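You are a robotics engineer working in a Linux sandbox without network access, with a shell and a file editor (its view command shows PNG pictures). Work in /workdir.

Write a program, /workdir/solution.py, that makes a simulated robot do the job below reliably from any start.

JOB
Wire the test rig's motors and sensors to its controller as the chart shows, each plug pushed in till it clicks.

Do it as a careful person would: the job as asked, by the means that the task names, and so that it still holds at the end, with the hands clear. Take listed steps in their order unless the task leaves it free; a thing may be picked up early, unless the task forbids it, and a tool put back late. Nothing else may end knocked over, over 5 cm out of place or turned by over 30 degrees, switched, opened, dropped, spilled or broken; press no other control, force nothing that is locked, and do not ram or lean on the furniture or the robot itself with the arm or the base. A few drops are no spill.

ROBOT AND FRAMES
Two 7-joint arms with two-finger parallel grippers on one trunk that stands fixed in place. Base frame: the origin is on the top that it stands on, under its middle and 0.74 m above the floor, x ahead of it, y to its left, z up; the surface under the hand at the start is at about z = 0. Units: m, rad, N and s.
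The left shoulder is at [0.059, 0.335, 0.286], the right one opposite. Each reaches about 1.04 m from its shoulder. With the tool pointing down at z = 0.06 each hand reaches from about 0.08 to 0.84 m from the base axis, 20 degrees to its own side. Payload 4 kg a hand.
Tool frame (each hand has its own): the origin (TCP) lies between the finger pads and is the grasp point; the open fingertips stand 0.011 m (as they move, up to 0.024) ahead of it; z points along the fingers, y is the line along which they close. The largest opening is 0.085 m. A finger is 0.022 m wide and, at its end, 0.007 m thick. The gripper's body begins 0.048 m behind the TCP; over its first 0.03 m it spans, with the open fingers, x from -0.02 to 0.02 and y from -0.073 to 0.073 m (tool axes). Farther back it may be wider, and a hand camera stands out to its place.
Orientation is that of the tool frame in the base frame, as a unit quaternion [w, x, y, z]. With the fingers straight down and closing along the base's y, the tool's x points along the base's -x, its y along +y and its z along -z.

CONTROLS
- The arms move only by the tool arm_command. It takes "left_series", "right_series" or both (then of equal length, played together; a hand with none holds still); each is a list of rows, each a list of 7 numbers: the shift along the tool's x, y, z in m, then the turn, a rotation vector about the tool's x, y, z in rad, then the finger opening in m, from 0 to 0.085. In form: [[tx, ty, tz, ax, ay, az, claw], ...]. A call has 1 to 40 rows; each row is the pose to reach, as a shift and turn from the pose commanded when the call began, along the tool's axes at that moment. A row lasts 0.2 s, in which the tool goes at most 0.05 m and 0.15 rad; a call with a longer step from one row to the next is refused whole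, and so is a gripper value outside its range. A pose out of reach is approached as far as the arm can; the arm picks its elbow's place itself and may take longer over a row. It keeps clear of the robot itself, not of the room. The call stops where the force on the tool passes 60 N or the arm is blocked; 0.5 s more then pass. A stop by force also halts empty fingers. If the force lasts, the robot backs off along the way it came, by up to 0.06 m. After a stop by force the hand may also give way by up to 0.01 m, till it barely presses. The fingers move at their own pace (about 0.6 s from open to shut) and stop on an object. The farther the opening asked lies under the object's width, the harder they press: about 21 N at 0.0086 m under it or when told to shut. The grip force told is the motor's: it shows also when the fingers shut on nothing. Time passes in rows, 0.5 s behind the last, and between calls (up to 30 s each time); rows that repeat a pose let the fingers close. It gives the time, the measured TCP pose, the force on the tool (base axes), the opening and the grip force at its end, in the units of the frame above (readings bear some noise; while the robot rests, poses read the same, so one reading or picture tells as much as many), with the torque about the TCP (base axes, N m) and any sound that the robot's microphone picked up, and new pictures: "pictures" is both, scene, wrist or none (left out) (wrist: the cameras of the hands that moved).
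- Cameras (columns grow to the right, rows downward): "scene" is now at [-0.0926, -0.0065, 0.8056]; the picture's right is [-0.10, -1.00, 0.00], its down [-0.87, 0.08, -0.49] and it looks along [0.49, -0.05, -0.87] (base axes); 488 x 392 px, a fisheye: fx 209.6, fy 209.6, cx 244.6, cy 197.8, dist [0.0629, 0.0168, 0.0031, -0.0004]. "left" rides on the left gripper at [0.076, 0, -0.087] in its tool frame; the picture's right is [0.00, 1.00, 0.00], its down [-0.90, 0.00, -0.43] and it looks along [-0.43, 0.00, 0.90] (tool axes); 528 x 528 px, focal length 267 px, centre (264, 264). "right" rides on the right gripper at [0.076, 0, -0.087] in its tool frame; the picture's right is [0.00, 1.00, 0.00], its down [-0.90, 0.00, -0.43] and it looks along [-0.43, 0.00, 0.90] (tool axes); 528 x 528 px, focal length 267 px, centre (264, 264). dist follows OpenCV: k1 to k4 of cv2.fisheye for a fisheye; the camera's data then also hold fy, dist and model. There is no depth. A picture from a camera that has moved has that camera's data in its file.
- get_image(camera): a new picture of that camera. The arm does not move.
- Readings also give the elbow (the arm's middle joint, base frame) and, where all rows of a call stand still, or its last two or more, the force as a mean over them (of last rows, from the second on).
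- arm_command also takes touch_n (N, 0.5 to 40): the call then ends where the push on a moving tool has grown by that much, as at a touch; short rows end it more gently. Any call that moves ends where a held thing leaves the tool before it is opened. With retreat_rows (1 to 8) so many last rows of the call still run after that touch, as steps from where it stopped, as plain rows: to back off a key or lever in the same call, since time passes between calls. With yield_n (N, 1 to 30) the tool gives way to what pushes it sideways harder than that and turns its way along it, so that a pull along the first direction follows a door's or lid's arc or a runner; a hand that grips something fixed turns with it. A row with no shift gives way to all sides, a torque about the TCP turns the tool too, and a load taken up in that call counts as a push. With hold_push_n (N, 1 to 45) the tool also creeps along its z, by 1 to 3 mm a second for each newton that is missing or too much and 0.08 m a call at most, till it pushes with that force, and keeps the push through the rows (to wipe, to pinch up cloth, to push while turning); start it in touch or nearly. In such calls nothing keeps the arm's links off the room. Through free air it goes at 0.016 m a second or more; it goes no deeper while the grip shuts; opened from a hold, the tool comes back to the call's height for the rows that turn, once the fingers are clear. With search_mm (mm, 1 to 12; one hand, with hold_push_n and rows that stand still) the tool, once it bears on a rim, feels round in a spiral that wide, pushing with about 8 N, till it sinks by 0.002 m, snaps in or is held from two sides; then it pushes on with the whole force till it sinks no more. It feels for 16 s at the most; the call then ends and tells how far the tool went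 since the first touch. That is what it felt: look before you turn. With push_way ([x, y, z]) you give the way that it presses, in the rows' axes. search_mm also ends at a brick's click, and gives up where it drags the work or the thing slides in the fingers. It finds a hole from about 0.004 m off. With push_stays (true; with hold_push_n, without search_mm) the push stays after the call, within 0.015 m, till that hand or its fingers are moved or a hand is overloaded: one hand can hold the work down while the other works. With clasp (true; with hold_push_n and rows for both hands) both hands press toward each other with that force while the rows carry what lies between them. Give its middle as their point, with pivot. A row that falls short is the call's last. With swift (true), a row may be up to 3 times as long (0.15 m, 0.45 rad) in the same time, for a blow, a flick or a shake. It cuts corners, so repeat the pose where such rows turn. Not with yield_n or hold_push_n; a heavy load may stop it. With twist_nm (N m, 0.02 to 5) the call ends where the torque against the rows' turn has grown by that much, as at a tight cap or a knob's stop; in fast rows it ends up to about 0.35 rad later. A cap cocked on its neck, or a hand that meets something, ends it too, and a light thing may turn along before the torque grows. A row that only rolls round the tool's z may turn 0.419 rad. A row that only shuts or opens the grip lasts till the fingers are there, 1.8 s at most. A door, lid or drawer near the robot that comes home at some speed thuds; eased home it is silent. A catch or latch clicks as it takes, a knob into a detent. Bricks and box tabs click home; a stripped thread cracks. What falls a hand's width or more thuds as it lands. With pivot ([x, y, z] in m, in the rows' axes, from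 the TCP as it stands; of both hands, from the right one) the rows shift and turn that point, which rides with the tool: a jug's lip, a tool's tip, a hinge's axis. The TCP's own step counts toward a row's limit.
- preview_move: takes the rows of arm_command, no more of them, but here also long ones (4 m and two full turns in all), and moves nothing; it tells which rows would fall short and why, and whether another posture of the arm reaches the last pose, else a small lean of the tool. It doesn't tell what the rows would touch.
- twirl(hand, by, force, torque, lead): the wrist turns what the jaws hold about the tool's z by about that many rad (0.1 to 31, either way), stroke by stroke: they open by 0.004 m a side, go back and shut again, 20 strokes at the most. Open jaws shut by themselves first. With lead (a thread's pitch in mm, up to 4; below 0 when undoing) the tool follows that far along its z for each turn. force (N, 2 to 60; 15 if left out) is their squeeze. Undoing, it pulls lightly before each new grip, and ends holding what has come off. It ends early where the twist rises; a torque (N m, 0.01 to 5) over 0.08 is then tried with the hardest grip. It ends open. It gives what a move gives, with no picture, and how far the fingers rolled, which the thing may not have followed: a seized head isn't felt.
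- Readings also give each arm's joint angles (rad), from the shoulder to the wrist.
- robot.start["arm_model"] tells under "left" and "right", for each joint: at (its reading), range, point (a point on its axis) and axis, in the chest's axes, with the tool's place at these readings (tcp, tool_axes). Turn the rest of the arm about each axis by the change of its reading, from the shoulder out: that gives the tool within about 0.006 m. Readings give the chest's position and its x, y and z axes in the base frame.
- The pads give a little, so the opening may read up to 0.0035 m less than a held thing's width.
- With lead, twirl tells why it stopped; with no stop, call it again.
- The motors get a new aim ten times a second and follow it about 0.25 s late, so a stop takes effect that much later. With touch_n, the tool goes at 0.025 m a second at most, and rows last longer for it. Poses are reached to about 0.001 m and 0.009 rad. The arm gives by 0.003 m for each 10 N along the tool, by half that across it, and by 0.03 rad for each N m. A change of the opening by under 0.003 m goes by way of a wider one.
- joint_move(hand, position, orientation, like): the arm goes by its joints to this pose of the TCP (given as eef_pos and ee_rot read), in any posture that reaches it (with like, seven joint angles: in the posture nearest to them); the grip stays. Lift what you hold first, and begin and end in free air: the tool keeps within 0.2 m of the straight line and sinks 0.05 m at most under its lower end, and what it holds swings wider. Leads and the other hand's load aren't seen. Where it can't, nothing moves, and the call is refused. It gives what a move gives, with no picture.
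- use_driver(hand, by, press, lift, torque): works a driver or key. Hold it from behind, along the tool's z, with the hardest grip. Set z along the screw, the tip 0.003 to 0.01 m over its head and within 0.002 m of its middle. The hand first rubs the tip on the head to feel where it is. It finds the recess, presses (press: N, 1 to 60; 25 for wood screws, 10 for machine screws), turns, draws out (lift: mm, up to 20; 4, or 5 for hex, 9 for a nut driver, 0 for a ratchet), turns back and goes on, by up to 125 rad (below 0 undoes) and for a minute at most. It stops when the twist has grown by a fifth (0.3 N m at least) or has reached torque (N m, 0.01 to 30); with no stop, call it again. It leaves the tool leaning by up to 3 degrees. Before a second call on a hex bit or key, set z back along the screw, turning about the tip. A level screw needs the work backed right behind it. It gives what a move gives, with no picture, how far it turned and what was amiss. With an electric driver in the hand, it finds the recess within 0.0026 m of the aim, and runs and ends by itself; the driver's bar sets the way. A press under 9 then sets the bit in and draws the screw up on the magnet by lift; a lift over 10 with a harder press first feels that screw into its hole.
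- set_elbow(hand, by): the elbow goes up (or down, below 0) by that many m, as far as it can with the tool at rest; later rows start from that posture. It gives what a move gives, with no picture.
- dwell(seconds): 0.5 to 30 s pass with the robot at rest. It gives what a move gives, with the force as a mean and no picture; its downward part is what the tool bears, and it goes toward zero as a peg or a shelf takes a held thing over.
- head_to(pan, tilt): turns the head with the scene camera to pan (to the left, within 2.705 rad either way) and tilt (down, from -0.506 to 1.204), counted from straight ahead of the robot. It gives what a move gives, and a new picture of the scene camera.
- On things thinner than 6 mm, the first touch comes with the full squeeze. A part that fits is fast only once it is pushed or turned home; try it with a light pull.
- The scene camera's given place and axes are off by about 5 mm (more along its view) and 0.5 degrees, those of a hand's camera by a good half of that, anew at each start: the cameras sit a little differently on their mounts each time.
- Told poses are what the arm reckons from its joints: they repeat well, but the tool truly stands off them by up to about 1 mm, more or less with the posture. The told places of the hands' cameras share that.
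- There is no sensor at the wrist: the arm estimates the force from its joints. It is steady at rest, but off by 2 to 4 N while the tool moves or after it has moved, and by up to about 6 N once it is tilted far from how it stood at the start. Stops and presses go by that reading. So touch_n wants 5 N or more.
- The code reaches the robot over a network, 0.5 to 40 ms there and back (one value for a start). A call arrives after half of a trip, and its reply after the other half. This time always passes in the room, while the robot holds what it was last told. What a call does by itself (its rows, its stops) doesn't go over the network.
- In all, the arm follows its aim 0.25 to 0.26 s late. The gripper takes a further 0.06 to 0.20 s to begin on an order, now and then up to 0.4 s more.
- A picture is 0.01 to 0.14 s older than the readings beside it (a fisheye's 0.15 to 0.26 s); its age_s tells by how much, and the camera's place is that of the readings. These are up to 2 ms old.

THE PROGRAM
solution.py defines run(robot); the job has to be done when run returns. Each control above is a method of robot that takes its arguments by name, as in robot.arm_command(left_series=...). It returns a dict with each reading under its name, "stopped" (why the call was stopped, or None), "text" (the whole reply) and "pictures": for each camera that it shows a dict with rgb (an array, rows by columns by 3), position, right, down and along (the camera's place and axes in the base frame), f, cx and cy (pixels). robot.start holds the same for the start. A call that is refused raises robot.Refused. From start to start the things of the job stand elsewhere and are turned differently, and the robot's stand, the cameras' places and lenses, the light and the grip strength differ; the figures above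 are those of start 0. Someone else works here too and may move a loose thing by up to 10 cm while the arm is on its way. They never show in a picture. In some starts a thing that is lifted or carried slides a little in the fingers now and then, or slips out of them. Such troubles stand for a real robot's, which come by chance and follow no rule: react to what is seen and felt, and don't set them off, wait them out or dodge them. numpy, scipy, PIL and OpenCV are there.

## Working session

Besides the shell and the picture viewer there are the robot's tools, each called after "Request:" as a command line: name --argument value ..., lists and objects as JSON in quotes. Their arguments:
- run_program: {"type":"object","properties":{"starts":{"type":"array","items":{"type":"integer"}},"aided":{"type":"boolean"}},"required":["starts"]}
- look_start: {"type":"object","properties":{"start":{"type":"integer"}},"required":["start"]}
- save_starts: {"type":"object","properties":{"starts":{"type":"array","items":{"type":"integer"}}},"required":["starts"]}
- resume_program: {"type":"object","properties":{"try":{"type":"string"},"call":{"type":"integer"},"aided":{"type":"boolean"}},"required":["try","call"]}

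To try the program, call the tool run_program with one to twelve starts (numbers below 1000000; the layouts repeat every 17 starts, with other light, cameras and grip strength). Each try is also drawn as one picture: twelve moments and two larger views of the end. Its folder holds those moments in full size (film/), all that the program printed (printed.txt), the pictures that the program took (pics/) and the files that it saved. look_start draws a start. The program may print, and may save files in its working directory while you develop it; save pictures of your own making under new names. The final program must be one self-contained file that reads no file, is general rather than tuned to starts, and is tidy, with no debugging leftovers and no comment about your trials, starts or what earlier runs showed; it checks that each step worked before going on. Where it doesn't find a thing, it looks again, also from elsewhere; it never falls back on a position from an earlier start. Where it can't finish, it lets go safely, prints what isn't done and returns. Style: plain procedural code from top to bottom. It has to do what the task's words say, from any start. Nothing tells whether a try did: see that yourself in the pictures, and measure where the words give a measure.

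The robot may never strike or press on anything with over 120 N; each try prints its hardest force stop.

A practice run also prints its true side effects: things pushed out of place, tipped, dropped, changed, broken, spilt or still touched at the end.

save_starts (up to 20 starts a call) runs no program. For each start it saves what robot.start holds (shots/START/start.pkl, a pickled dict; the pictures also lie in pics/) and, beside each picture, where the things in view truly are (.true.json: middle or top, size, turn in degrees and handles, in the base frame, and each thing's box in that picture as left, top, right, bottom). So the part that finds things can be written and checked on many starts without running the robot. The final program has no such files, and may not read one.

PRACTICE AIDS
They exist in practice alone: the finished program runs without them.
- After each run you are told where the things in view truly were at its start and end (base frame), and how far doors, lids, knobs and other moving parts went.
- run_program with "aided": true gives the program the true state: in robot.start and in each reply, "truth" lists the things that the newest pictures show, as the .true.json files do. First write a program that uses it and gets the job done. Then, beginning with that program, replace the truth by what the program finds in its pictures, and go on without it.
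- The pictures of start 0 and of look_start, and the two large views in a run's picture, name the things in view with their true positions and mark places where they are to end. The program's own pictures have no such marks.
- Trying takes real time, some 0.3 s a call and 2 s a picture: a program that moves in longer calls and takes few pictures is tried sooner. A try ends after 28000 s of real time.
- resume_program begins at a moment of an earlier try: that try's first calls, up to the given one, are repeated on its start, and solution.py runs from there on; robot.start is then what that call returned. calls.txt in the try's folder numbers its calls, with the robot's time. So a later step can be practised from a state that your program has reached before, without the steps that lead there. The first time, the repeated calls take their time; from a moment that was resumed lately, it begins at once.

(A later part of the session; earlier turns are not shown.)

Request:
run_program --starts '[21,24,27,18,20,22,23,26,30,33,32,29]' --aided true

```text
start 21: the program ran to its end; ended at 702 s after 391 calls; force stops 0; side effects: none; picture: runs/016_start21/film.png
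truly, at the start (base frame, m): black lead middle [0.136, 0.151, 0.003]; lead plug middle [0.145, -0.07, 0.007], turned -178.0 degrees; black lead middle [0.191, 0.169, 0.003]; lead plug middle [0.189, 0.391, 0.007], turned 0.0 degrees; lead plug middle [0.192, -0.052, 0.007], turned -180.0 degrees; black lead middle [0.231, 0.056, 0.003]; lead plug middle [0.21, 0.277, 0.007], turned 6.0 degrees; lead plug middle [0.256, -0.164, 0.007], turned -171.0 degrees; black lead middle [0.248, 0.147, 0.003]; lead plug middle [0.237, 0.369, 0.007], turned 2.0 degrees; lead plug middle [0.269, -0.073, 0.007], turned -170.0 degrees; black lead middle [0.303, 0.088, 0.003]; lead plug middle [0.304, 0.31, 0.007], turned 0.0 degrees; lead plug middle [0.303, -0.133, 0.007], turned 180.0 degrees; test rig middle [0.393, 0.102, 0.043], turned -90.0 degrees; wiring chart middle [0.582, 0.056, 0.133], turned -92.0 degrees
truly, at the end (base frame, m): black lead middle [0.225, -0.029, 0.022]; lead plug middle [0.323, 0.101, 0.036], turned -90.0 degrees; lead plug middle [0.324, -0.164, 0.036], turned -90.0 degrees; black lead middle [0.219, 0.248, 0.018]; lead plug middle [0.32, 0.367, 0.036], turned -89.0 degrees; lead plug middle [0.321, 0.135, 0.036], turned -90.0 degrees; black lead middle [0.212, 0.036, 0.016]; lead plug middle [0.323, 0.069, 0.036], turned -91.0 degrees; lead plug middle [0.323, -0.033, 0.036], turned -90.0 degrees; black lead middle [0.231, 0.006, 0.017]; lead plug middle [0.323, 0.035, 0.036], turned -90.0 degrees; lead plug middle [0.323, -0.098, 0.036], turned -90.0 degrees; black lead middle [0.23, 0.183, 0.018]; lead plug middle [0.321, 0.286, 0.036], turned -89.0 degrees; lead plug middle [0.322, 0.167, 0.036], turned -88.0 degrees

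start 24: the program ran to its end; ended at 700 s after 403 calls; force stops 0; side effects: none; picture: runs/016_start24/film.png
truly, at the start (base frame, m): black lead middle [0.122, -0.147, 0.003]; lead plug middle [0.079, 0.068, 0.007], turned 6.0 degrees; lead plug middle [0.169, -0.362, 0.007], turned -171.0 degrees; black lead middle [0.162, -0.004, 0.004]; lead plug middle [0.094, -0.215, 0.007], turned 157.0 degrees; black lead middle [0.219, -0.183, 0.004]; lead plug middle [0.235, 0.037, 0.007], turned -2.0 degrees; lead plug middle [0.214, -0.403, 0.007], turned 178.0 degrees; black lead middle [0.219, -0.097, 0.003]; lead plug middle [0.21, 0.123, 0.007], turned 2.0 degrees; lead plug middle [0.24, -0.316, 0.007], turned -177.0 degrees; black lead middle [0.292, -0.147, 0.003]; lead plug middle [0.289, -0.369, 0.007], turned 179.0 degrees; wiring chart middle [0.582, -0.175, 0.133], turned -90.0 degrees; test rig middle [0.391, -0.095, 0.043], turned -90.0 degrees
truly, at the end (base frame, m): black lead middle [0.223, -0.224, 0.022]; lead plug middle [0.32, -0.095, 0.036], turned -90.0 degrees; lead plug middle [0.321, -0.36, 0.036], turned -90.0 degrees; black lead middle [0.218, 0.053, 0.018]; lead plug middle [0.32, 0.17, 0.036], turned -90.0 degrees; lead plug middle [0.32, -0.062, 0.036], turned -90.0 degrees; black lead middle [0.219, -0.005, 0.014]; lead plug middle [0.32, 0.09, 0.036], turned -90.0 degrees; lead plug middle [0.32, -0.03, 0.036], turned -89.0 degrees; black lead middle [0.206, -0.171, 0.016]; lead plug middle [0.32, -0.128, 0.036], turned -90.0 degrees; lead plug middle [0.321, -0.23, 0.036], turned -90.0 degrees; black lead middle [0.246, -0.168, 0.019]; lead plug middle [0.32, -0.161, 0.036], turned -91.0 degrees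; lead plug middle [0.319, -0.294, 0.036], turned -93.0 degrees

start 27: the program ran to its end; ended at 672 s after 366 calls; force stops 0; side effects: none; picture: runs/016_start27/film.png
truly, at the start (base frame, m): black lead middle [0.127, -0.02, 0.003]; lead plug middle [0.137, 0.201, 0.007], turned -3.0 degrees; black lead middle [0.231, 0.022, 0.003]; lead plug middle [0.266, 0.24, 0.007], turned -8.0 degrees; lead plug middle [0.194, -0.194, 0.007], turned 177.0 degrees; black lead middle [0.297, -0.183, 0.004]; lead plug middle [0.329, 0.035, 0.007], turned -7.0 degrees; lead plug middle [0.277, -0.402, 0.007], turned -178.0 degrees; black lead middle [0.229, -0.096, 0.003]; lead plug middle [0.268, 0.122, 0.007], turned -10.0 degrees; lead plug middle [0.186, -0.313, 0.007], turned 167.0 degrees; black lead middle [0.296, -0.077, 0.003]; lead plug middle [0.296, 0.143, 0.007], turned -8.0 degrees; lead plug middle [0.298, -0.298, 0.007], turned 173.0 degrees; wiring chart middle [0.59, -0.074, 0.133], turned -91.0 degrees; test rig middle [0.41, -0.094, 0.043], turned -89.0 degrees
truly, at the end (base frame, m): black lead middle [0.247, -0.226, 0.02]; lead plug middle [0.343, -0.096, 0.036], turned -89.0 degrees; lead plug middle [0.345, -0.361, 0.036], turned -90.0 degrees; black lead middle [0.274, -0.114, 0.021]; lead plug middle [0.344, -0.129, 0.036], turned -90.0 degrees; lead plug middle [0.344, -0.23, 0.036], turned -92.0 degrees; black lead middle [0.255, -0.179, 0.02]; lead plug middle [0.344, -0.161, 0.036], turned -91.0 degrees; lead plug middle [0.345, -0.296, 0.036], turned -90.0 degrees; black lead middle [0.238, 0.054, 0.018]; lead plug middle [0.34, 0.169, 0.036], turned -88.0 degrees; lead plug middle [0.343, -0.063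, 0.036], turned -89.0 degrees; black lead middle [0.24, -0.003, 0.017]; lead plug middle [0.342, 0.089, 0.036], turned -89.0 degrees; lead plug middle [0.341, -0.031, 0.036], turned -88.0 degrees

start 18: the program ran to its end; ended at 769 s after 402 calls; force stops 0; side effects: none; picture: runs/016_start18/film.png
truly, at the start (base frame, m): black lead middle [0.208, -0.042, 0.003]; lead plug middle [0.206, 0.177, 0.007], turned -5.0 degrees; lead plug middle [0.244, -0.259, 0.007], turned -170.0 degrees; black lead middle [0.23, 0.054, 0.004]; lead plug middle [0.244, 0.274, 0.007], turned 0.0 degrees; lead plug middle [0.186, -0.162, 0.007], turned 161.0 degrees; black lead middle [0.274, -0.02, 0.003]; lead plug middle [0.274, 0.202, 0.007], turned 0.0 degrees; lead plug middle [0.274, -0.241, 0.007], turned -180.0 degrees; black lead middle [0.31, 0.02, 0.003]; lead plug middle [0.31, 0.242, 0.007], turned 0.0 degrees; lead plug middle [0.31, -0.201, 0.007], turned -180.0 degrees; black lead middle [0.351, 0.017, 0.003]; lead plug middle [0.347, 0.238, 0.007], turned 1.0 degrees; lead plug middle [0.354, -0.205, 0.007], turned -179.0 degrees; wiring chart middle [0.629, -0.028, 0.133], turned -89.0 degrees
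truly, at the end (base frame, m): black lead middle [0.204, -0.042, 0.003]; lead plug middle [0.206, 0.177, 0.007], turned -5.0 degrees; lead plug middle [0.244, -0.258, 0.007], turned -165.0 degrees; black lead middle [0.198, 0.061, 0.004]; lead plug middle [0.245, 0.277, 0.007], turned -13.0 degrees; lead plug middle [0.188, -0.157, 0.007], turned -173.0 degrees; black lead middle [0.242, 0.016, 0.012]; lead plug middle [0.241, 0.221, 0.007], turned 164.0 degrees; lead plug middle [0.374, -0.11, 0.036], turned -92.0 degrees; black lead middle [0.294, -0.05, 0.021]; lead plug middle [0.375, -0.04, 0.036], turned -92.0 degrees; lead plug middle [0.372, -0.175, 0.036], turned -92.0 degrees; black lead middle [0.278, 0.125, 0.013]; lead plug middle [0.375, 0.21, 0.034], turned -92.0 degrees; lead plug middle [0.379, 0.091, 0.036], turned -91.0 degrees
Not done: the lead for row 2 of the chart is not plugged in at both ends.
Not done: the lead for row 3 of the chart is not plugged in at both ends.
Not done: the lead for row 4 of the chart is not plugged in at both ends.

start 20: the program ran to its end; ended at 759 s after 424 calls; force stops 0; side effects: none; picture: runs/016_start20/film.png
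truly, at the start (base frame, m): black lead middle [0.166, 0.038, 0.003]; lead plug middle [0.202, 0.256, 0.007], turned -9.0 degrees; lead plug middle [0.13, -0.181, 0.007], turned 171.0 degrees; black lead middle [0.233, 0.103, 0.003]; lead plug middle [0.243, 0.324, 0.007], turned -3.0 degrees; lead plug middle [0.223, -0.119, 0.007], turned 177.0 degrees; black lead middle [0.269, 0.052, 0.003]; lead plug middle [0.277, 0.273, 0.007], turned -2.0 degrees; lead plug middle [0.261, -0.169, 0.007], turned 178.0 degrees; black lead middle [0.333, 0.166, 0.004]; lead plug middle [0.352, 0.386, 0.007], turned -5.0 degrees; lead plug middle [0.316, -0.054, 0.007], turned 175.0 degrees; black lead middle [0.333, 0.009, 0.004]; lead plug middle [0.344, 0.228, 0.007], turned -7.0 degrees; lead plug middle [0.32, -0.212, 0.007], turned 175.0 degrees; test rig middle [0.436, 0.014, 0.043], turned -89.0 degrees
truly, at the end (base frame, m): black lead middle [0.166, 0.038, 0.003]; lead plug middle [0.202, 0.256, 0.007], turned -9.0 degrees; lead plug middle [0.13, -0.181, 0.007], turned 171.0 degrees; black lead middle [0.196, 0.11, 0.003]; lead plug middle [0.218, -0.104, 0.007], turned -162.0 degrees; black lead middle [0.241, 0.182, 0.009]; lead plug middle [0.293, 0.099, 0.01], turned -124.0 degrees; black lead middle [0.272, -0.023, 0.019]; black lead middle [0.278, -0.083, 0.032]
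Not done: the lead for row 1 of the chart is not plugged in at both ends.
Not done: the lead for row 2 of the chart is not plugged in at both ends.
Not done: the lead for row 3 of the chart is not plugged in at both ends.

start 22: the program ran to its end; ended at 605 s after 320 calls; force stops 0; side effects: none; picture: runs/016_start22/film.png
truly, at the start (base frame, m): black lead middle [0.194, 0.157, 0.003]; lead plug middle [0.216, 0.377, 0.007], turned -6.0 degrees; lead plug middle [0.172, -0.064, 0.007], turned 174.0 degrees; black lead middle [0.257, 0.148, 0.003]; lead plug middle [0.271, 0.37, 0.007], turned -4.0 degrees; lead plug middle [0.244, -0.073, 0.007], turned 177.0 degrees; black lead middle [0.26, 0.046, 0.003]; lead plug middle [0.275, 0.267, 0.007], turned -4.0 degrees; lead plug middle [0.244, -0.175, 0.007], turned 176.0 degrees; black lead middle [0.317, -0.013, 0.003]; lead plug middle [0.319, 0.209, 0.007], turned -1.0 degrees; lead plug middle [0.314, -0.234, 0.007], turned 179.0 degrees; black lead middle [0.347, 0.07, 0.003]; lead plug middle [0.356, 0.292, 0.007], turned -2.0 degrees; lead plug middle [0.337, -0.151, 0.007], turned 178.0 degrees; test rig middle [0.452, 0.042, 0.043], turned -89.0 degrees
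truly, at the end (base frame, m): black lead middle [0.282, -0.089, 0.023]; lead plug middle [0.379, 0.041, 0.036], turned -89.0 degrees; lead plug middle [0.382, -0.223, 0.036], turned -91.0 degrees; black lead middle [0.275, 0.186, 0.018]; lead plug middle [0.375, 0.306, 0.036], turned -88.0 degrees; lead plug middle [0.38, 0.074, 0.036], turned -89.0 degrees; black lead middle [0.267, -0.038, 0.017]; lead plug middle [0.38, 0.008, 0.036], turned -88.0 degrees; lead plug middle [0.382, -0.094, 0.036], turned -89.0 degrees; black lead middle [0.278, 0.132, 0.015]; lead plug middle [0.377, 0.227, 0.036], turned -89.0 degrees; lead plug middle [0.378, 0.106, 0.036], turned -86.0 degrees; black lead middle [0.298, -0.043, 0.02]; lead plug middle [0.381, -0.025, 0.036], turned -90.0 degrees; lead plug middle [0.382, -0.158, 0.036], turned -92.0 degrees

start 23: the program ran to its end; ended at 544 s after 314 calls; force stops 0; side effects: none; picture: runs/016_start23/film.png
truly, at the start (base frame, m): black lead middle [0.212, -0.131, 0.003]; lead plug middle [0.174, 0.087, 0.007], turned 10.0 degrees; black lead middle [0.222, 0.063, 0.003]; lead plug middle [0.2, 0.283, 0.007], turned 6.0 degrees; lead plug middle [0.244, -0.158, 0.007], turned -174.0 degrees; black lead middle [0.263, -0.005, 0.003]; lead plug middle [0.254, 0.216, 0.007], turned 2.0 degrees; black lead middle [0.312, 0.014, 0.004]; lead plug middle [0.307, 0.235, 0.007], turned 0.0 degrees; lead plug middle [0.338, -0.206, 0.007], turned -167.0 degrees; black lead middle [0.322, -0.074, 0.003]; lead plug middle [0.342, 0.147, 0.007], turned -5.0 degrees; lead plug middle [0.302, -0.294, 0.007], turned 175.0 degrees; wiring chart middle [0.63, -0.086, 0.133], turned -93.0 degrees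; test rig middle [0.447, -0.011, 0.043], turned -91.0 degrees; cleaning caddy middle [0.38, 0.485, 0.023], turned -90.0 degrees
truly, at the end (base frame, m): black lead middle [0.277, -0.138, 0.019]; lead plug middle [0.376, -0.01, 0.036], turned -90.0 degrees; lead plug middle [0.372, -0.275, 0.036], turned -91.0 degrees; black lead middle [0.276, 0.139, 0.017]; lead plug middle [0.379, 0.255, 0.036], turned -90.0 degrees; lead plug middle [0.377, 0.023, 0.036], turned -91.0 degrees; black lead middle [0.288, 0.093, 0.017]; lead plug middle [0.378, 0.175, 0.036], turned -91.0 degrees; lead plug middle [0.377, 0.056, 0.036], turned -90.0 degrees; black lead middle [0.281, -0.053, 0.016]; lead plug middle [0.376, -0.043, 0.036], turned -90.0 degrees; lead plug middle [0.375, -0.145, 0.036], turned -92.0 degrees; black lead middle [0.293, -0.094, 0.019]; lead plug middle [0.376, -0.076, 0.036], turned -91.0 degrees; lead plug middle [0.374, -0.21, 0.036], turned -92.0 degrees

start 26: the program ran to its end; ended at 538 s after 304 calls; force stops 0; side effects: none; picture: runs/016_start26/film.png
truly, at the start (base frame, m): black lead middle [0.178, -0.079, 0.003]; lead plug middle [0.181, 0.143, 0.007], turned -1.0 degrees; lead plug middle [0.175, -0.3, 0.007], turned 179.0 degrees; black lead middle [0.245, 0.08, 0.003]; lead plug middle [0.246, 0.301, 0.007], turned 0.0 degrees; lead plug middle [0.243, -0.142, 0.007], turned 180.0 degrees; black lead middle [0.358, -0.076, 0.003]; lead plug middle [0.362, 0.145, 0.007], turned -1.0 degrees; lead plug middle [0.354, -0.298, 0.007], turned 179.0 degrees; black lead middle [0.293, -0.069, 0.003]; lead plug middle [0.293, 0.152, 0.007], turned 0.0 degrees; lead plug middle [0.293, -0.291,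 0.007], turned 180.0 degrees; black lead middle [0.318, 0.073, 0.003]; lead plug middle [0.31, 0.294, 0.007], turned 2.0 degrees; lead plug middle [0.326, -0.149, 0.007], turned -178.0 degrees; test rig middle [0.459, 0.004, 0.043], turned -89.0 degrees
truly, at the end (base frame, m): black lead middle [0.293, -0.128, 0.022]; lead plug middle [0.389, 0.003, 0.036], turned -89.0 degrees; lead plug middle [0.393, -0.262, 0.036], turned -90.0 degrees; black lead middle [0.283, 0.149, 0.018]; lead plug middle [0.383, 0.268, 0.036], turned -89.0 degrees; lead plug middle [0.388, 0.036, 0.036], turned -91.0 degrees; black lead middle [0.305, -0.081, 0.018]; lead plug middle [0.39, -0.063, 0.036], turned -89.0 degrees; lead plug middle [0.392, -0.197, 0.036], turned -91.0 degrees; black lead middle [0.281, -0.06, 0.016]; lead plug middle [0.389, -0.031, 0.036], turned -88.0 degrees; lead plug middle [0.392, -0.133, 0.036], turned -89.0 degrees; black lead middle [0.289, 0.089, 0.017]; lead plug middle [0.385, 0.187, 0.036], turned -88.0 degrees; lead plug middle [0.387, 0.068, 0.036], turned -88.0 degrees

start 30: the program ran to its end; ended at 792 s after 478 calls; force stops 0; side effects: none; picture: runs/016_start30/film.png
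truly, at the start (base frame, m): black lead middle [0.208, -0.038, 0.003]; lead plug middle [0.215, 0.181, 0.007], turned -4.0 degrees; lead plug middle [0.216, -0.258, 0.007], turned -176.0 degrees; black lead middle [0.19, 0.065, 0.005]; lead plug middle [0.238, -0.149, 0.007], turned -157.0 degrees; black lead middle [0.285, 0.092, 0.003]; lead plug middle [0.271, 0.311, 0.007], turned 9.0 degrees; lead plug middle [0.291, -0.13, 0.007], turned -177.0 degrees; black lead middle [0.259, 0.002, 0.003]; lead plug middle [0.245, 0.222, 0.007], turned 10.0 degrees; lead plug middle [0.252, -0.22, 0.007], turned 177.0 degrees; black lead middle [0.337, -0.008, 0.003]; lead plug middle [0.325, 0.213, 0.007], turned 3.0 degrees; lead plug middle [0.35, -0.229, 0.007], turned -177.0 degrees; test rig middle [0.455, 0.024, 0.043], turned -89.0 degrees; wiring chart middle [0.629, 0.06, 0.133], turned -89.0 degrees
truly, at the end (base frame, m): black lead middle [0.162, -0.041, 0.004]; lead plug middle [0.141, 0.178, 0.007], turned -1.0 degrees; lead plug middle [0.21, -0.256, 0.007], turned -162.0 degrees; black lead middle [0.148, 0.062, 0.004]; lead plug middle [0.202, -0.15, 0.007], turned -156.0 degrees; black lead middle [0.207, 0.021, 0.01]; lead plug middle [0.314, 0.066, 0.009], turned -97.0 degrees; lead plug middle [0.308, -0.093, 0.036], turned -99.0 degrees; black lead middle [0.217, 0.148, 0.014]; lead plug middle [0.358, 0.223, 0.036], turned -99.0 degrees; lead plug middle [0.284, 0.084, 0.01], turned -147.0 degrees; black lead middle [0.245, -0.018, 0.026]; lead plug middle [0.318, -0.024, 0.036], turned -102.0 degrees
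Not done: the lead for row 1 of the chart is not plugged in at both ends.
Not done: the lead for row 2 of the chart is not plugged in at both ends.
Not done: the lead for row 3 of the chart is not plugged in at both ends.

start 33: the program ran to its end; ended at 475 s after 265 calls; force stops 0; side effects: none; picture: runs/016_start33/film.png
truly, at the start (base frame, m): black lead middle [0.177, 0.103, 0.003]; lead plug middle [0.197, 0.324, 0.007], turned -5.0 degrees; lead plug middle [0.157, -0.117, 0.007], turned 175.0 degrees; black lead middle [0.226, 0.033, 0.003]; lead plug middle [0.214, 0.254, 0.007], turned 3.0 degrees; lead plug middle [0.236, -0.189, 0.007], turned -177.0 degrees; black lead middle [0.298, -0.067, 0.003]; lead plug middle [0.27, 0.153, 0.007], turned 7.0 degrees; lead plug middle [0.327, -0.286, 0.007], turned -172.0 degrees; black lead middle [0.308, 0.074, 0.004]; lead plug middle [0.292, 0.294, 0.007], turned 3.0 degrees; lead plug middle [0.352, -0.143, 0.007], turned -159.0 degrees; black lead middle [0.333, 0.009, 0.003]; lead plug middle [0.336, 0.23, 0.007], turned -1.0 degrees; lead plug middle [0.33, -0.212, 0.007], turned -179.0 degrees; test rig middle [0.448, -0.022, 0.043], turned -87.0 degrees
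truly, at the end (base frame, m): black lead middle [0.286, -0.16, 0.023]; lead plug middle [0.378, -0.025, 0.036], turned -87.0 degrees; lead plug middle [0.39, -0.29, 0.036], turned -87.0 degrees; black lead middle [0.27, 0.109, 0.017]; lead plug middle [0.366, 0.24, 0.036], turned -87.0 degrees; lead plug middle [0.376, 0.008, 0.036], turned -89.0 degrees; black lead middle [0.291, -0.063, 0.021]; lead plug middle [0.379, -0.058, 0.036], turned -87.0 degrees; lead plug middle [0.384, -0.16, 0.036], turned -88.0 degrees; black lead middle [0.26, 0.095, 0.016]; lead plug middle [0.369, 0.16, 0.036], turned -88.0 degrees; lead plug middle [0.375, 0.04, 0.036], turned -87.0 degrees; black lead middle [0.276, -0.148, 0.016]; lead plug middle [0.38, -0.091, 0.036], turned -88.0 degrees; lead plug middle [0.387, -0.225, 0.036], turned -87.0 degrees

start 32: the program ran to its end; ended at 563 s after 307 calls; force stops 0; side effects: none; picture: runs/016_start32/film.png
truly, at the start (base frame, m): black lead middle [0.203, -0.055, 0.003]; lead plug middle [0.211, 0.166, 0.007], turned 0.0 degrees; lead plug middle [0.189, -0.276, 0.007], turned 176.0 degrees; black lead middle [0.227, 0.077, 0.003]; lead plug middle [0.229, 0.299, 0.007], turned -1.0 degrees; lead plug middle [0.223, -0.144, 0.007], turned 179.0 degrees; black lead middle [0.279, -0.011, 0.003]; lead plug middle [0.252, 0.209, 0.007], turned 7.0 degrees; lead plug middle [0.305, -0.231, 0.007], turned -173.0 degrees; black lead middle [0.326, 0.14, 0.003]; lead plug middle [0.349, 0.36, 0.007], turned -6.0 degrees; lead plug middle [0.302, -0.08, 0.007], turned 174.0 degrees; black lead middle [0.341, 0.052, 0.003]; lead plug middle [0.328, 0.273, 0.007], turned 7.0 degrees; lead plug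 middle [0.35, -0.169, 0.007], turned -177.0 degrees; test rig middle [0.456, 0.08, 0.043], turned -92.0 degrees
truly, at the end (base frame, m): black lead middle [0.286, -0.045, 0.017]; lead plug middle [0.386, 0.082, 0.036], turned -91.0 degrees; black lead middle [0.287, 0.229, 0.018]; lead plug middle [0.387, 0.115, 0.036], turned -92.0 degrees; black lead middle [0.268, 0.006, 0.018]; lead plug middle [0.384, 0.049, 0.036], turned -92.0 degrees; black lead middle [0.289, 0.185, 0.015]; lead plug middle [0.39, 0.267, 0.036], turned -92.0 degrees; lead plug middle [0.388, 0.148, 0.036], turned -92.0 degrees; black lead middle [0.305, 0.004, 0.019]; lead plug middle [0.384, 0.016, 0.036], turned -93.0 degrees

start 29: the program ran to its end; ended at 657 s after 359 calls; force stops 0; side effects: none; picture: runs/016_start29/film.png
truly, at the start (base frame, m): black lead middle [0.169, 0.128, 0.003]; lead plug middle [0.2, 0.347, 0.007], turned -8.0 degrees; lead plug middle [0.137, -0.092, 0.007], turned 172.0 degrees; black lead middle [0.236, 0.218, 0.003]; lead plug middle [0.228, 0.439, 0.007], turned 2.0 degrees; lead plug middle [0.246, -0.004, 0.007], turned -177.0 degrees; black lead middle [0.246, 0.033, 0.003]; lead plug middle [0.273, 0.253, 0.007], turned -7.0 degrees; lead plug middle [0.219, -0.187, 0.007], turned 173.0 degrees; black lead middle [0.284, 0.054, 0.003]; lead plug middle [0.312, 0.274, 0.007], turned -7.0 degrees; lead plug middle [0.256, -0.166, 0.007], turned 173.0 degrees; black lead middle [0.377, -0.02, 0.003]; lead plug middle [0.34, 0.198, 0.007], turned 10.0 degrees; lead plug middle [0.414, -0.239, 0.007], turned -170.0 degrees; test rig middle [0.448, 0.132, 0.043], turned -88.0 degrees
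truly, at the end (base frame, m): black lead middle [0.308, 0.024, 0.03]; lead plug middle [0.378, 0.128, 0.036], turned -86.0 degrees; black lead middle [0.272, 0.263, 0.017]; lead plug middle [0.376, 0.161, 0.036], turned -87.0 degrees; black lead middle [0.271, 0.056, 0.015]; lead plug middle [0.379, 0.096, 0.036], turned -88.0 degrees; black lead middle [0.28, 0.206, 0.015]; lead plug middle [0.37, 0.313, 0.036], turned -87.0 degrees; lead plug middle [0.374, 0.194, 0.036], turned -87.0 degrees; black lead middle [0.308, 0.047, 0.017]; lead plug middle [0.381, 0.063, 0.036], turned -88.0 degrees
```

```bash
cd /workdir; for s in 18 20 30; do echo "== $s"; python tmp/lg.py 016_start$s | cut -c1-330; done
```

```text
== 18
REFUSED joint_move it found no way there; nothing moved
#30 insert left [.312 -.2] -1.53 p .08 r . s -.201 c .448 T | p.041T | ok
#53 insert right [.309 .204] 1.39 p .08 r . s -.066 c . T | tot [6.8 13.1] .75 . | p1.70T | ok
#74 shift right [.349 .236] 1.60 p . r -.33 s .185 c .46 T [.304 .251] 1.84 | gap 0.0159 tips 0.0069
#90 insert right [.307 .247] 1.84 p .08 r . s .185 c -.005 T | 9/8 | p.301T | ok
#112 shift left [.344 -.147] -1.18 p . r .33 s .066 c .77 T [.315 -.117] -1.37 | tot [20.9 21.1] .93 . | gap 0.0159 tips 0.0066
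#126 insert left [.314 -.115] -1.24 p .08 r . s .066 c . T | tot [28.9 28.9] .82 -. | p-.328T | ok
#150 insert left [.273 -.239] -1.57 p .08 r . s -.135 c 1.89 T | p.406T | ok
#173 insert right [.273 .208] 1.45 p .08 r . s -.033 c .25 T | tot [21.6 22.4] 1.16 . | cl .161 | *left the tool* | gap 0.0009 tips 0.0147
#185 insert right [.242 .22] 1.30 p .08 r . s -.033 c .205 T | tot [21.2 25.8] .57 . | cl .232 | gap 0.0072 tips 0.0046
#197 insert right [.242 .22] 1.28 p .08 r . s -.033 c 1.01 T | tot [23.5 27.3] .56 . | cl .241 | gap 0.0072 tips 0.0046
#209 shift right [.242 .22] 1.30 by:boot p .08 r . s -.033 c 1.09 T [.287 .16] .95 | tot [23.3 27.5] .58 . | cl .6 | gap 0.0072 tips 0.0042
#223 shift right [.241 .219] 1.28 by:boot p .08 r . s -.033 c 1.13 T [.286 .159] .95 | tot [18.6 24.6] .7 . | cl .6 | gap 0.0072 tips 0.0047
#240 shift right [.243 .219] 1.28 by:boot p .08 r . s -.033 c 1.12 T [.288 .159] .94 | tot [18.6 24.9] .59 . | cl .6 | gap 0.0072 tips 0.0047
#255 shift right [.241 .22] 1.28 by:boot p .08 r . s -.033 c 1.13 T [.286 .16] .94 | tot [18.3 25.1] .66 . | cl .6 | gap 0.0072 tips 0.0045
#269 shift right [.209 .027 .002] 1.58 by:cable p . r . s -.033 c 1.57 T [.256 .115] 1.71 | tot [18.4 25.0] .66 . | gap 0.0072 tips 0.0012
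#281 shift right [.241 .22] 1.30 by:boot p .08 r . s -.033 c 1.09 T [.301 .16] .84 | tot [22.8 29.0] .7 . | cl .6 | gap 0.0072 tips 0.0046
#296 shift right [.242 .22] 1.30 by:boot p .08 r . s -.033 c 1.08 T [.287 .16] .94 | tot [18.8 24.1] .63 . | cl .6 | gap 0.0072 tips 0.0044
#313 shift right [.242 .22] 1.30 by:boot p .08 r . s -.033 c 1.11 T [.287 .16] .94 | tot [18.6 24.5] .59 . | cl .6 | gap 0.0072 tips 0.0045
#327 shift right [.242 .22] 1.31 by:boot p .08 r . s -.033 c 1.13 T [.287 .16] .94 | tot [18.8 24.8] .56 . | cl .6 | gap 0.0072 tips 0.0042
#341 shift right [.242 .22] 1.30 by:boot p .08 r . s -.033 c 1.12 T [.287 .16] .94 | tot [18.5 25.1] .6 . | cl .4 | gap 0.0072 tips 0.0044
#358 shift right [.242 .22] 1.31 by:boot p .08 r . s -.033 c 1.15 T [.287 .16] .94 | tot [18.5 25.2] .54 . | cl .6 | gap 0.0072 tips 0.0050
#374 shift right [.243 .22] 1.30 by:boot p .08 r . s -.033 c 1.09 T [.288 .16] .94 | tot [18.6 24.2] .61 . | cl .6 | gap 0.0072 tips 0.0045
#388 shift right [.242 .22] 1.30 by:boot p .08 r . s -.033 c 1.11 T [.287 .16] .94 | tot [18.7 24.3] .56 . | cl .6 | gap 0.0072 tips 0.0051
== 20
#44 insert left [.322 -.211] -1.66 p .08 r .1 s -.2 c -.68 T | gap 0.0156 tips 0.0044 | gap 0.0156 | s4.8 | p3.3F | s1.78 | ok
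#68 shift right [.342 .192] 1.25 by:boot p .08 r . s -.066 c 1.26 T [.297 .192] 1.63 | tot [24.9 24.9] .83 -. | cl .295 | gap 0.0071 tips 0.0043
#84 insert right [.301 .189] 1.45 p .08 r . s -.066 c .045 T | tot [28.1 28.1] 1.01 . | cl .17 | p-1.07T | ok
#109 insert left [.273 -.091] -1.16 p .08 r . s -.135 c .84 T | cl .384 | p.205T | ok
#132 insert right [.319 .243] 1.22 p .08 r . s -.032 c . T | tot [8.1 25.0] .76 . | p-.47T | ok
#153 insert right [.276 .265] 1.36 p .08 r . s .186 c 1.90 T | p.72T | ok
#177 insert left [.259 -.17] -1.39 p .08 r . s .067 c .188 T | tot [20.9 24.7] .88 . | cl .223 | fit .4 -.08 4.1 | carry stopped [.297 -.024 .093] .015 [1.10 -1.80 -1.60] | FAIL
#197 shift left [.264 -.171] -1.42 p .08 r . s .067 c .96 T [.174 -.141] -2.01 | tot [29.0 29.0] .8 . | cl .339
#217 insert left [.207 -.156] -1.83 p .08 r . s .067 c . T | 4/5 | 4/5 | 4/5 | 3/5 | tot [21.4 23.3] .73 . | fit 1.20 .36 3.1 | unfit hold .362 | fit 2.40 .28 3.4 | p1.50F | s.276 | p.376F | s-.85 | p-2.25F | FAIL
#255 shift left [.24 -.133] -2.01 by:boot p .08 r . s .067 c 1.38 T [.18 -.103] -1.85 | board [.476 9.3] 2.01 | tot [13.7 21.0] 3.0 . | cl 1.40
#261 shift left [.25 .09 .002] -1.91 by:cable p . r . s .067 c 1.91 T [.24 -.088] -1.57 | tot [23.4 24.7] 2.90 . | gap 0.0027 tips 0.0006
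#275 shift left [.241 -.114] -2.25 by:boot p .08 r . s .067 c 1.17 T [.106 -.054] -2.48 | tot [18.8 26.9] 2.84 . | cl none
#281 shift left [.231 .081 .002] -1.78 by:cable p . r . s .067 c 1.63 T [.257 .02] -1.68 | tot [22.7 26.6] 3.1 . | gap 0.0024 tips 0.0010
#296 insert left [.269 .021] -1.34 p .08 r . s .067 c . T | tot [25.4 25.4] 4.3 . | gap 0.0201 tips 0.0050
#307 insert left [.267 .021] -1.37 p .08 r . s .067 c .8 T | tot [25.3 25.3] 4.4 . | gap 0.0133 tips 0.0041 | fit -1.20 .08 3.3 | unfit hold .08 | gap 0.0197 tips 0.0033
#328 shift left [.261 .018] -1.42 by:boot p .08 r . s .067 c .84 T [.276 .108] -.344 | board [.469 9.3] 1.49 | tot [25.5 25.5] 4.3 . | cl .366 | gap 0.0116 tips 0.0044
#339 insert left [.26 .017] -1.37 p .08 r . s .067 c 1.60 T | board [.472 9.3] 1.71 | tot [25.9 25.9] 3.9 . | gap 0.0197 tips 0.0048
#350 shift left [.222 .06 .002] -.257 by:cable p . r . s .067 c 1.53 T [.288 .105] -.66 | board [.477 9.3] 2.09 | tot [25.7 25.7] 4.1 . | gap 0.0031 tips 0.0007
#364 insert left [.265 .113] -.91 p .08 r . s .067 c . T | board [.49 9.3] 2.97 | tot [21.8 24.2] 5.5 . | gap 0.0197 tips 0.0049
#376 shift left [.264 .11] -.92 by:boot p .08 r . s .067 c .63 T [.294 .14] -.445 | board [.476 9.3] 2.01 | tot [23.1 25.4] 4.4 . | gap 0.0122 tips 0.0042
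#390 insert left [.266 .114] -.88 p .08 r . s .067 c .8 T | board [.483 9.3] 2.47 | tot [23.0 25.1] 4.7 . | gap 0.0133 tips 0.0047 | fit 2.20 -.06 3.3 | unfit hold -.065 | turn_over [left, [.281 .159] yaw:-.339}] -> T
#408 insert left [.287 .159] -.346 p .08 r . s .067 c .018 T | tot [16.9 21.0] 8.7 . | gap 0.0133 tips 0.0046 | unfit hold .043 | turn_over [left, [.287 .099] yaw:-.72}] -> T
== 30
REFUSED joint_move it found no way there; nothing moved | REFUSED joint_move it found no way there; nothing moved | REFUSED joint_move it found no way there; nothing moved
#48 insert left [.351 -.225] -1.54 p .08 r .22 s -.201 c -.008 T | gap 0.0161 tips 0.0055 | gap 0.0156 | rim 12.1 | s6.1 | p1.42T | ok
#72 insert right [.321 .189] 1.34 p .08 r . s -.067 c . T | tot [24.9 24.9] .76 . | rim 12.9 | s4.7 | p-.238T | ok
#96 insert left [.292 -.126] -1.51 p .08 r . s -.136 c 1.70 T | p.56T | ok
#119 insert right [.273 .259] 1.43 p .08 r . s -.034 c . T | tot [13.3 15.3] .58 . | p-.338T | ok
#140 insert right [.246 .221] 1.71 p .08 r . s .184 c 2.02 T | rim 13.4 | s4.8 | p3.6F | s-.73 | ok
#164 shift left [.258 -.113 .002] -1.60 by:cable p . r . s .065 c 1.60 T [.167 -.14] -2.08 | tot [12.8 24.8] .87 . | cl .335 | gap 0.0029 tips 0.0006 | *thud*
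#178 insert left [.148 -.109] -1.44 p .08 r . s .065 c .223 T | 12/5 | tot [7.7 20.8] 9.0 . | cl .312 | fit 2.60 -.24 3.1 | unfit hold -.241
#203 insert left [.236 -.11] -1.01 p .08 r .1 s .065 c .422 T | board [-111.0 -1.58] 14.8 | tot [13.6 28.8] .97 . | cl .4 | gap 0.0161 tips 0.0058 | carry stopped [.233 -.106 .046] .016 [-1.30 .2 -.8] | gap 0.0161 | FAIL
#220 shift left [.233 -.107] -.98 p .08 r . s .065 c .85 T [.263 .072] .254 | tot [18.0 28.8] .95 . | gap 0.0156 tips 0.0053
#234 shift left [.274 .02 .002] -.147 by:cable p . r . s .065 c 9.3 T [.256 .088] -.424 | 6/5 | tot [23.2 26.4] 1.46 . | cl 5.6 | gap 0.0029 tips 0.0010 | *pop* | carry stopped [.267 .025 .026] .003 [-6.3 1.10 .6] | fit 3.2 . 4.4 | p-.284F | p-.405]g | fit -8.8 .02 3.4 | p3.3F | p-.04]g | fit -4.6 -.02 3.4 | p1.57F | p-.032]g | 
#304 shift left [.275 .027 .002] -.28 by:cable p . r . s .065 c 2.98 T [.287 .065] -.499 | 6/5 | tot [28.6 28.6] 1.16 . | gap 0.0032 tips 0.0011 | *thud*
#322 insert right [.299 .102] 1.41 p .08 r -.22 s .065 c .248 T | 7/5 | tot [25.4 27.3] 2.38 . | cl 1.17
#331 insert right [.297 .093] 1.48 p .08 r -.22 s .065 c .92 T | 7/5 | tot [25.4 27.2] 2.50 . | gap 0.0132 tips 0.0055 | fit -3.4 .34 2.84 | unfit hold .342 | cl 1.25 | gap 0.0132 tips 0.0063 | fit 1.20 .18 3.1 | unfit hold .191 | turn_over [right, [.267 .153] yaw:.55}] -> F
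#356 insert right [.272 .11] 1.12 p .08 r . s .065 c . T | 6/5 | tot [26.2 27.9] 1.80 . | gap 0.0132 tips 0.0046 | fit .6 .14 2.69 | unfit hold .135 | gap 0.0132 tips 0.0040 | fit .2 .12 2.76 | unfit hold .12 | turn_over [right, [.272 .155] yaw:.373}] -> F
#381 insert left [.284 .089] .51 p .08 r . s .065 c .339 T | 6/5 | tot [26.1 27.9] 1.80 . | cl .6 | gap 0.0132 tips 0.0055 | fit .6 .26 3.00 | unfit hold .261 | cl .4 | gap 0.0132 tips 0.0063 | fit 1.80 .16 3.0 | unfit hold .157 | turn_over [left, [.269 .164] yaw:.5}] -> F
#407 insert left [.326 .075] .015 p .18 r . s .065 c .221 T | 7/5 | tot [22.8 26.0] 3.7 . | cl 1.28 | fit 1.60 .22 4.3 | carry stopped [.319 .075 .034] .015 [-.9 -.3 -1.70] | FAIL
#424 shift left [.291 .093] .438 by:boot p .08 r . s .065 c .91 T [.261 .123] .166 | 7/5 | tot [27.5 28.0] 1.69 . | cl .312 | gap 0.0079 tips 0.0055
#438 shift left [.315 .068] -.091 p .08 r . s .065 c .83 T [.27 .173] .69 | 7/5 | tot [22.9 26.1] 3.6 . | cl 1.21
#448 shift right [.315 .067] -.045 by:boot p .08 r -.1 s .065 c 1.20 T [.27 .172] .69 | 7/5 | tot [22.8 25.9] 3.8 . | cl 1.27
#458 insert left [.314 .065] -.106 p .08 r -.1 s .065 c .87 T | 7/5 | tot [23.2 26.1] 3.5 . | cl 1.12
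#467 shift left [.315 .068] -.106 by:boot p .08 r . s .065 c 1.92 T [.27 .173] .69 | 6/5 | tot [22.9 26.0] 3.7 . | cl 1.37
```

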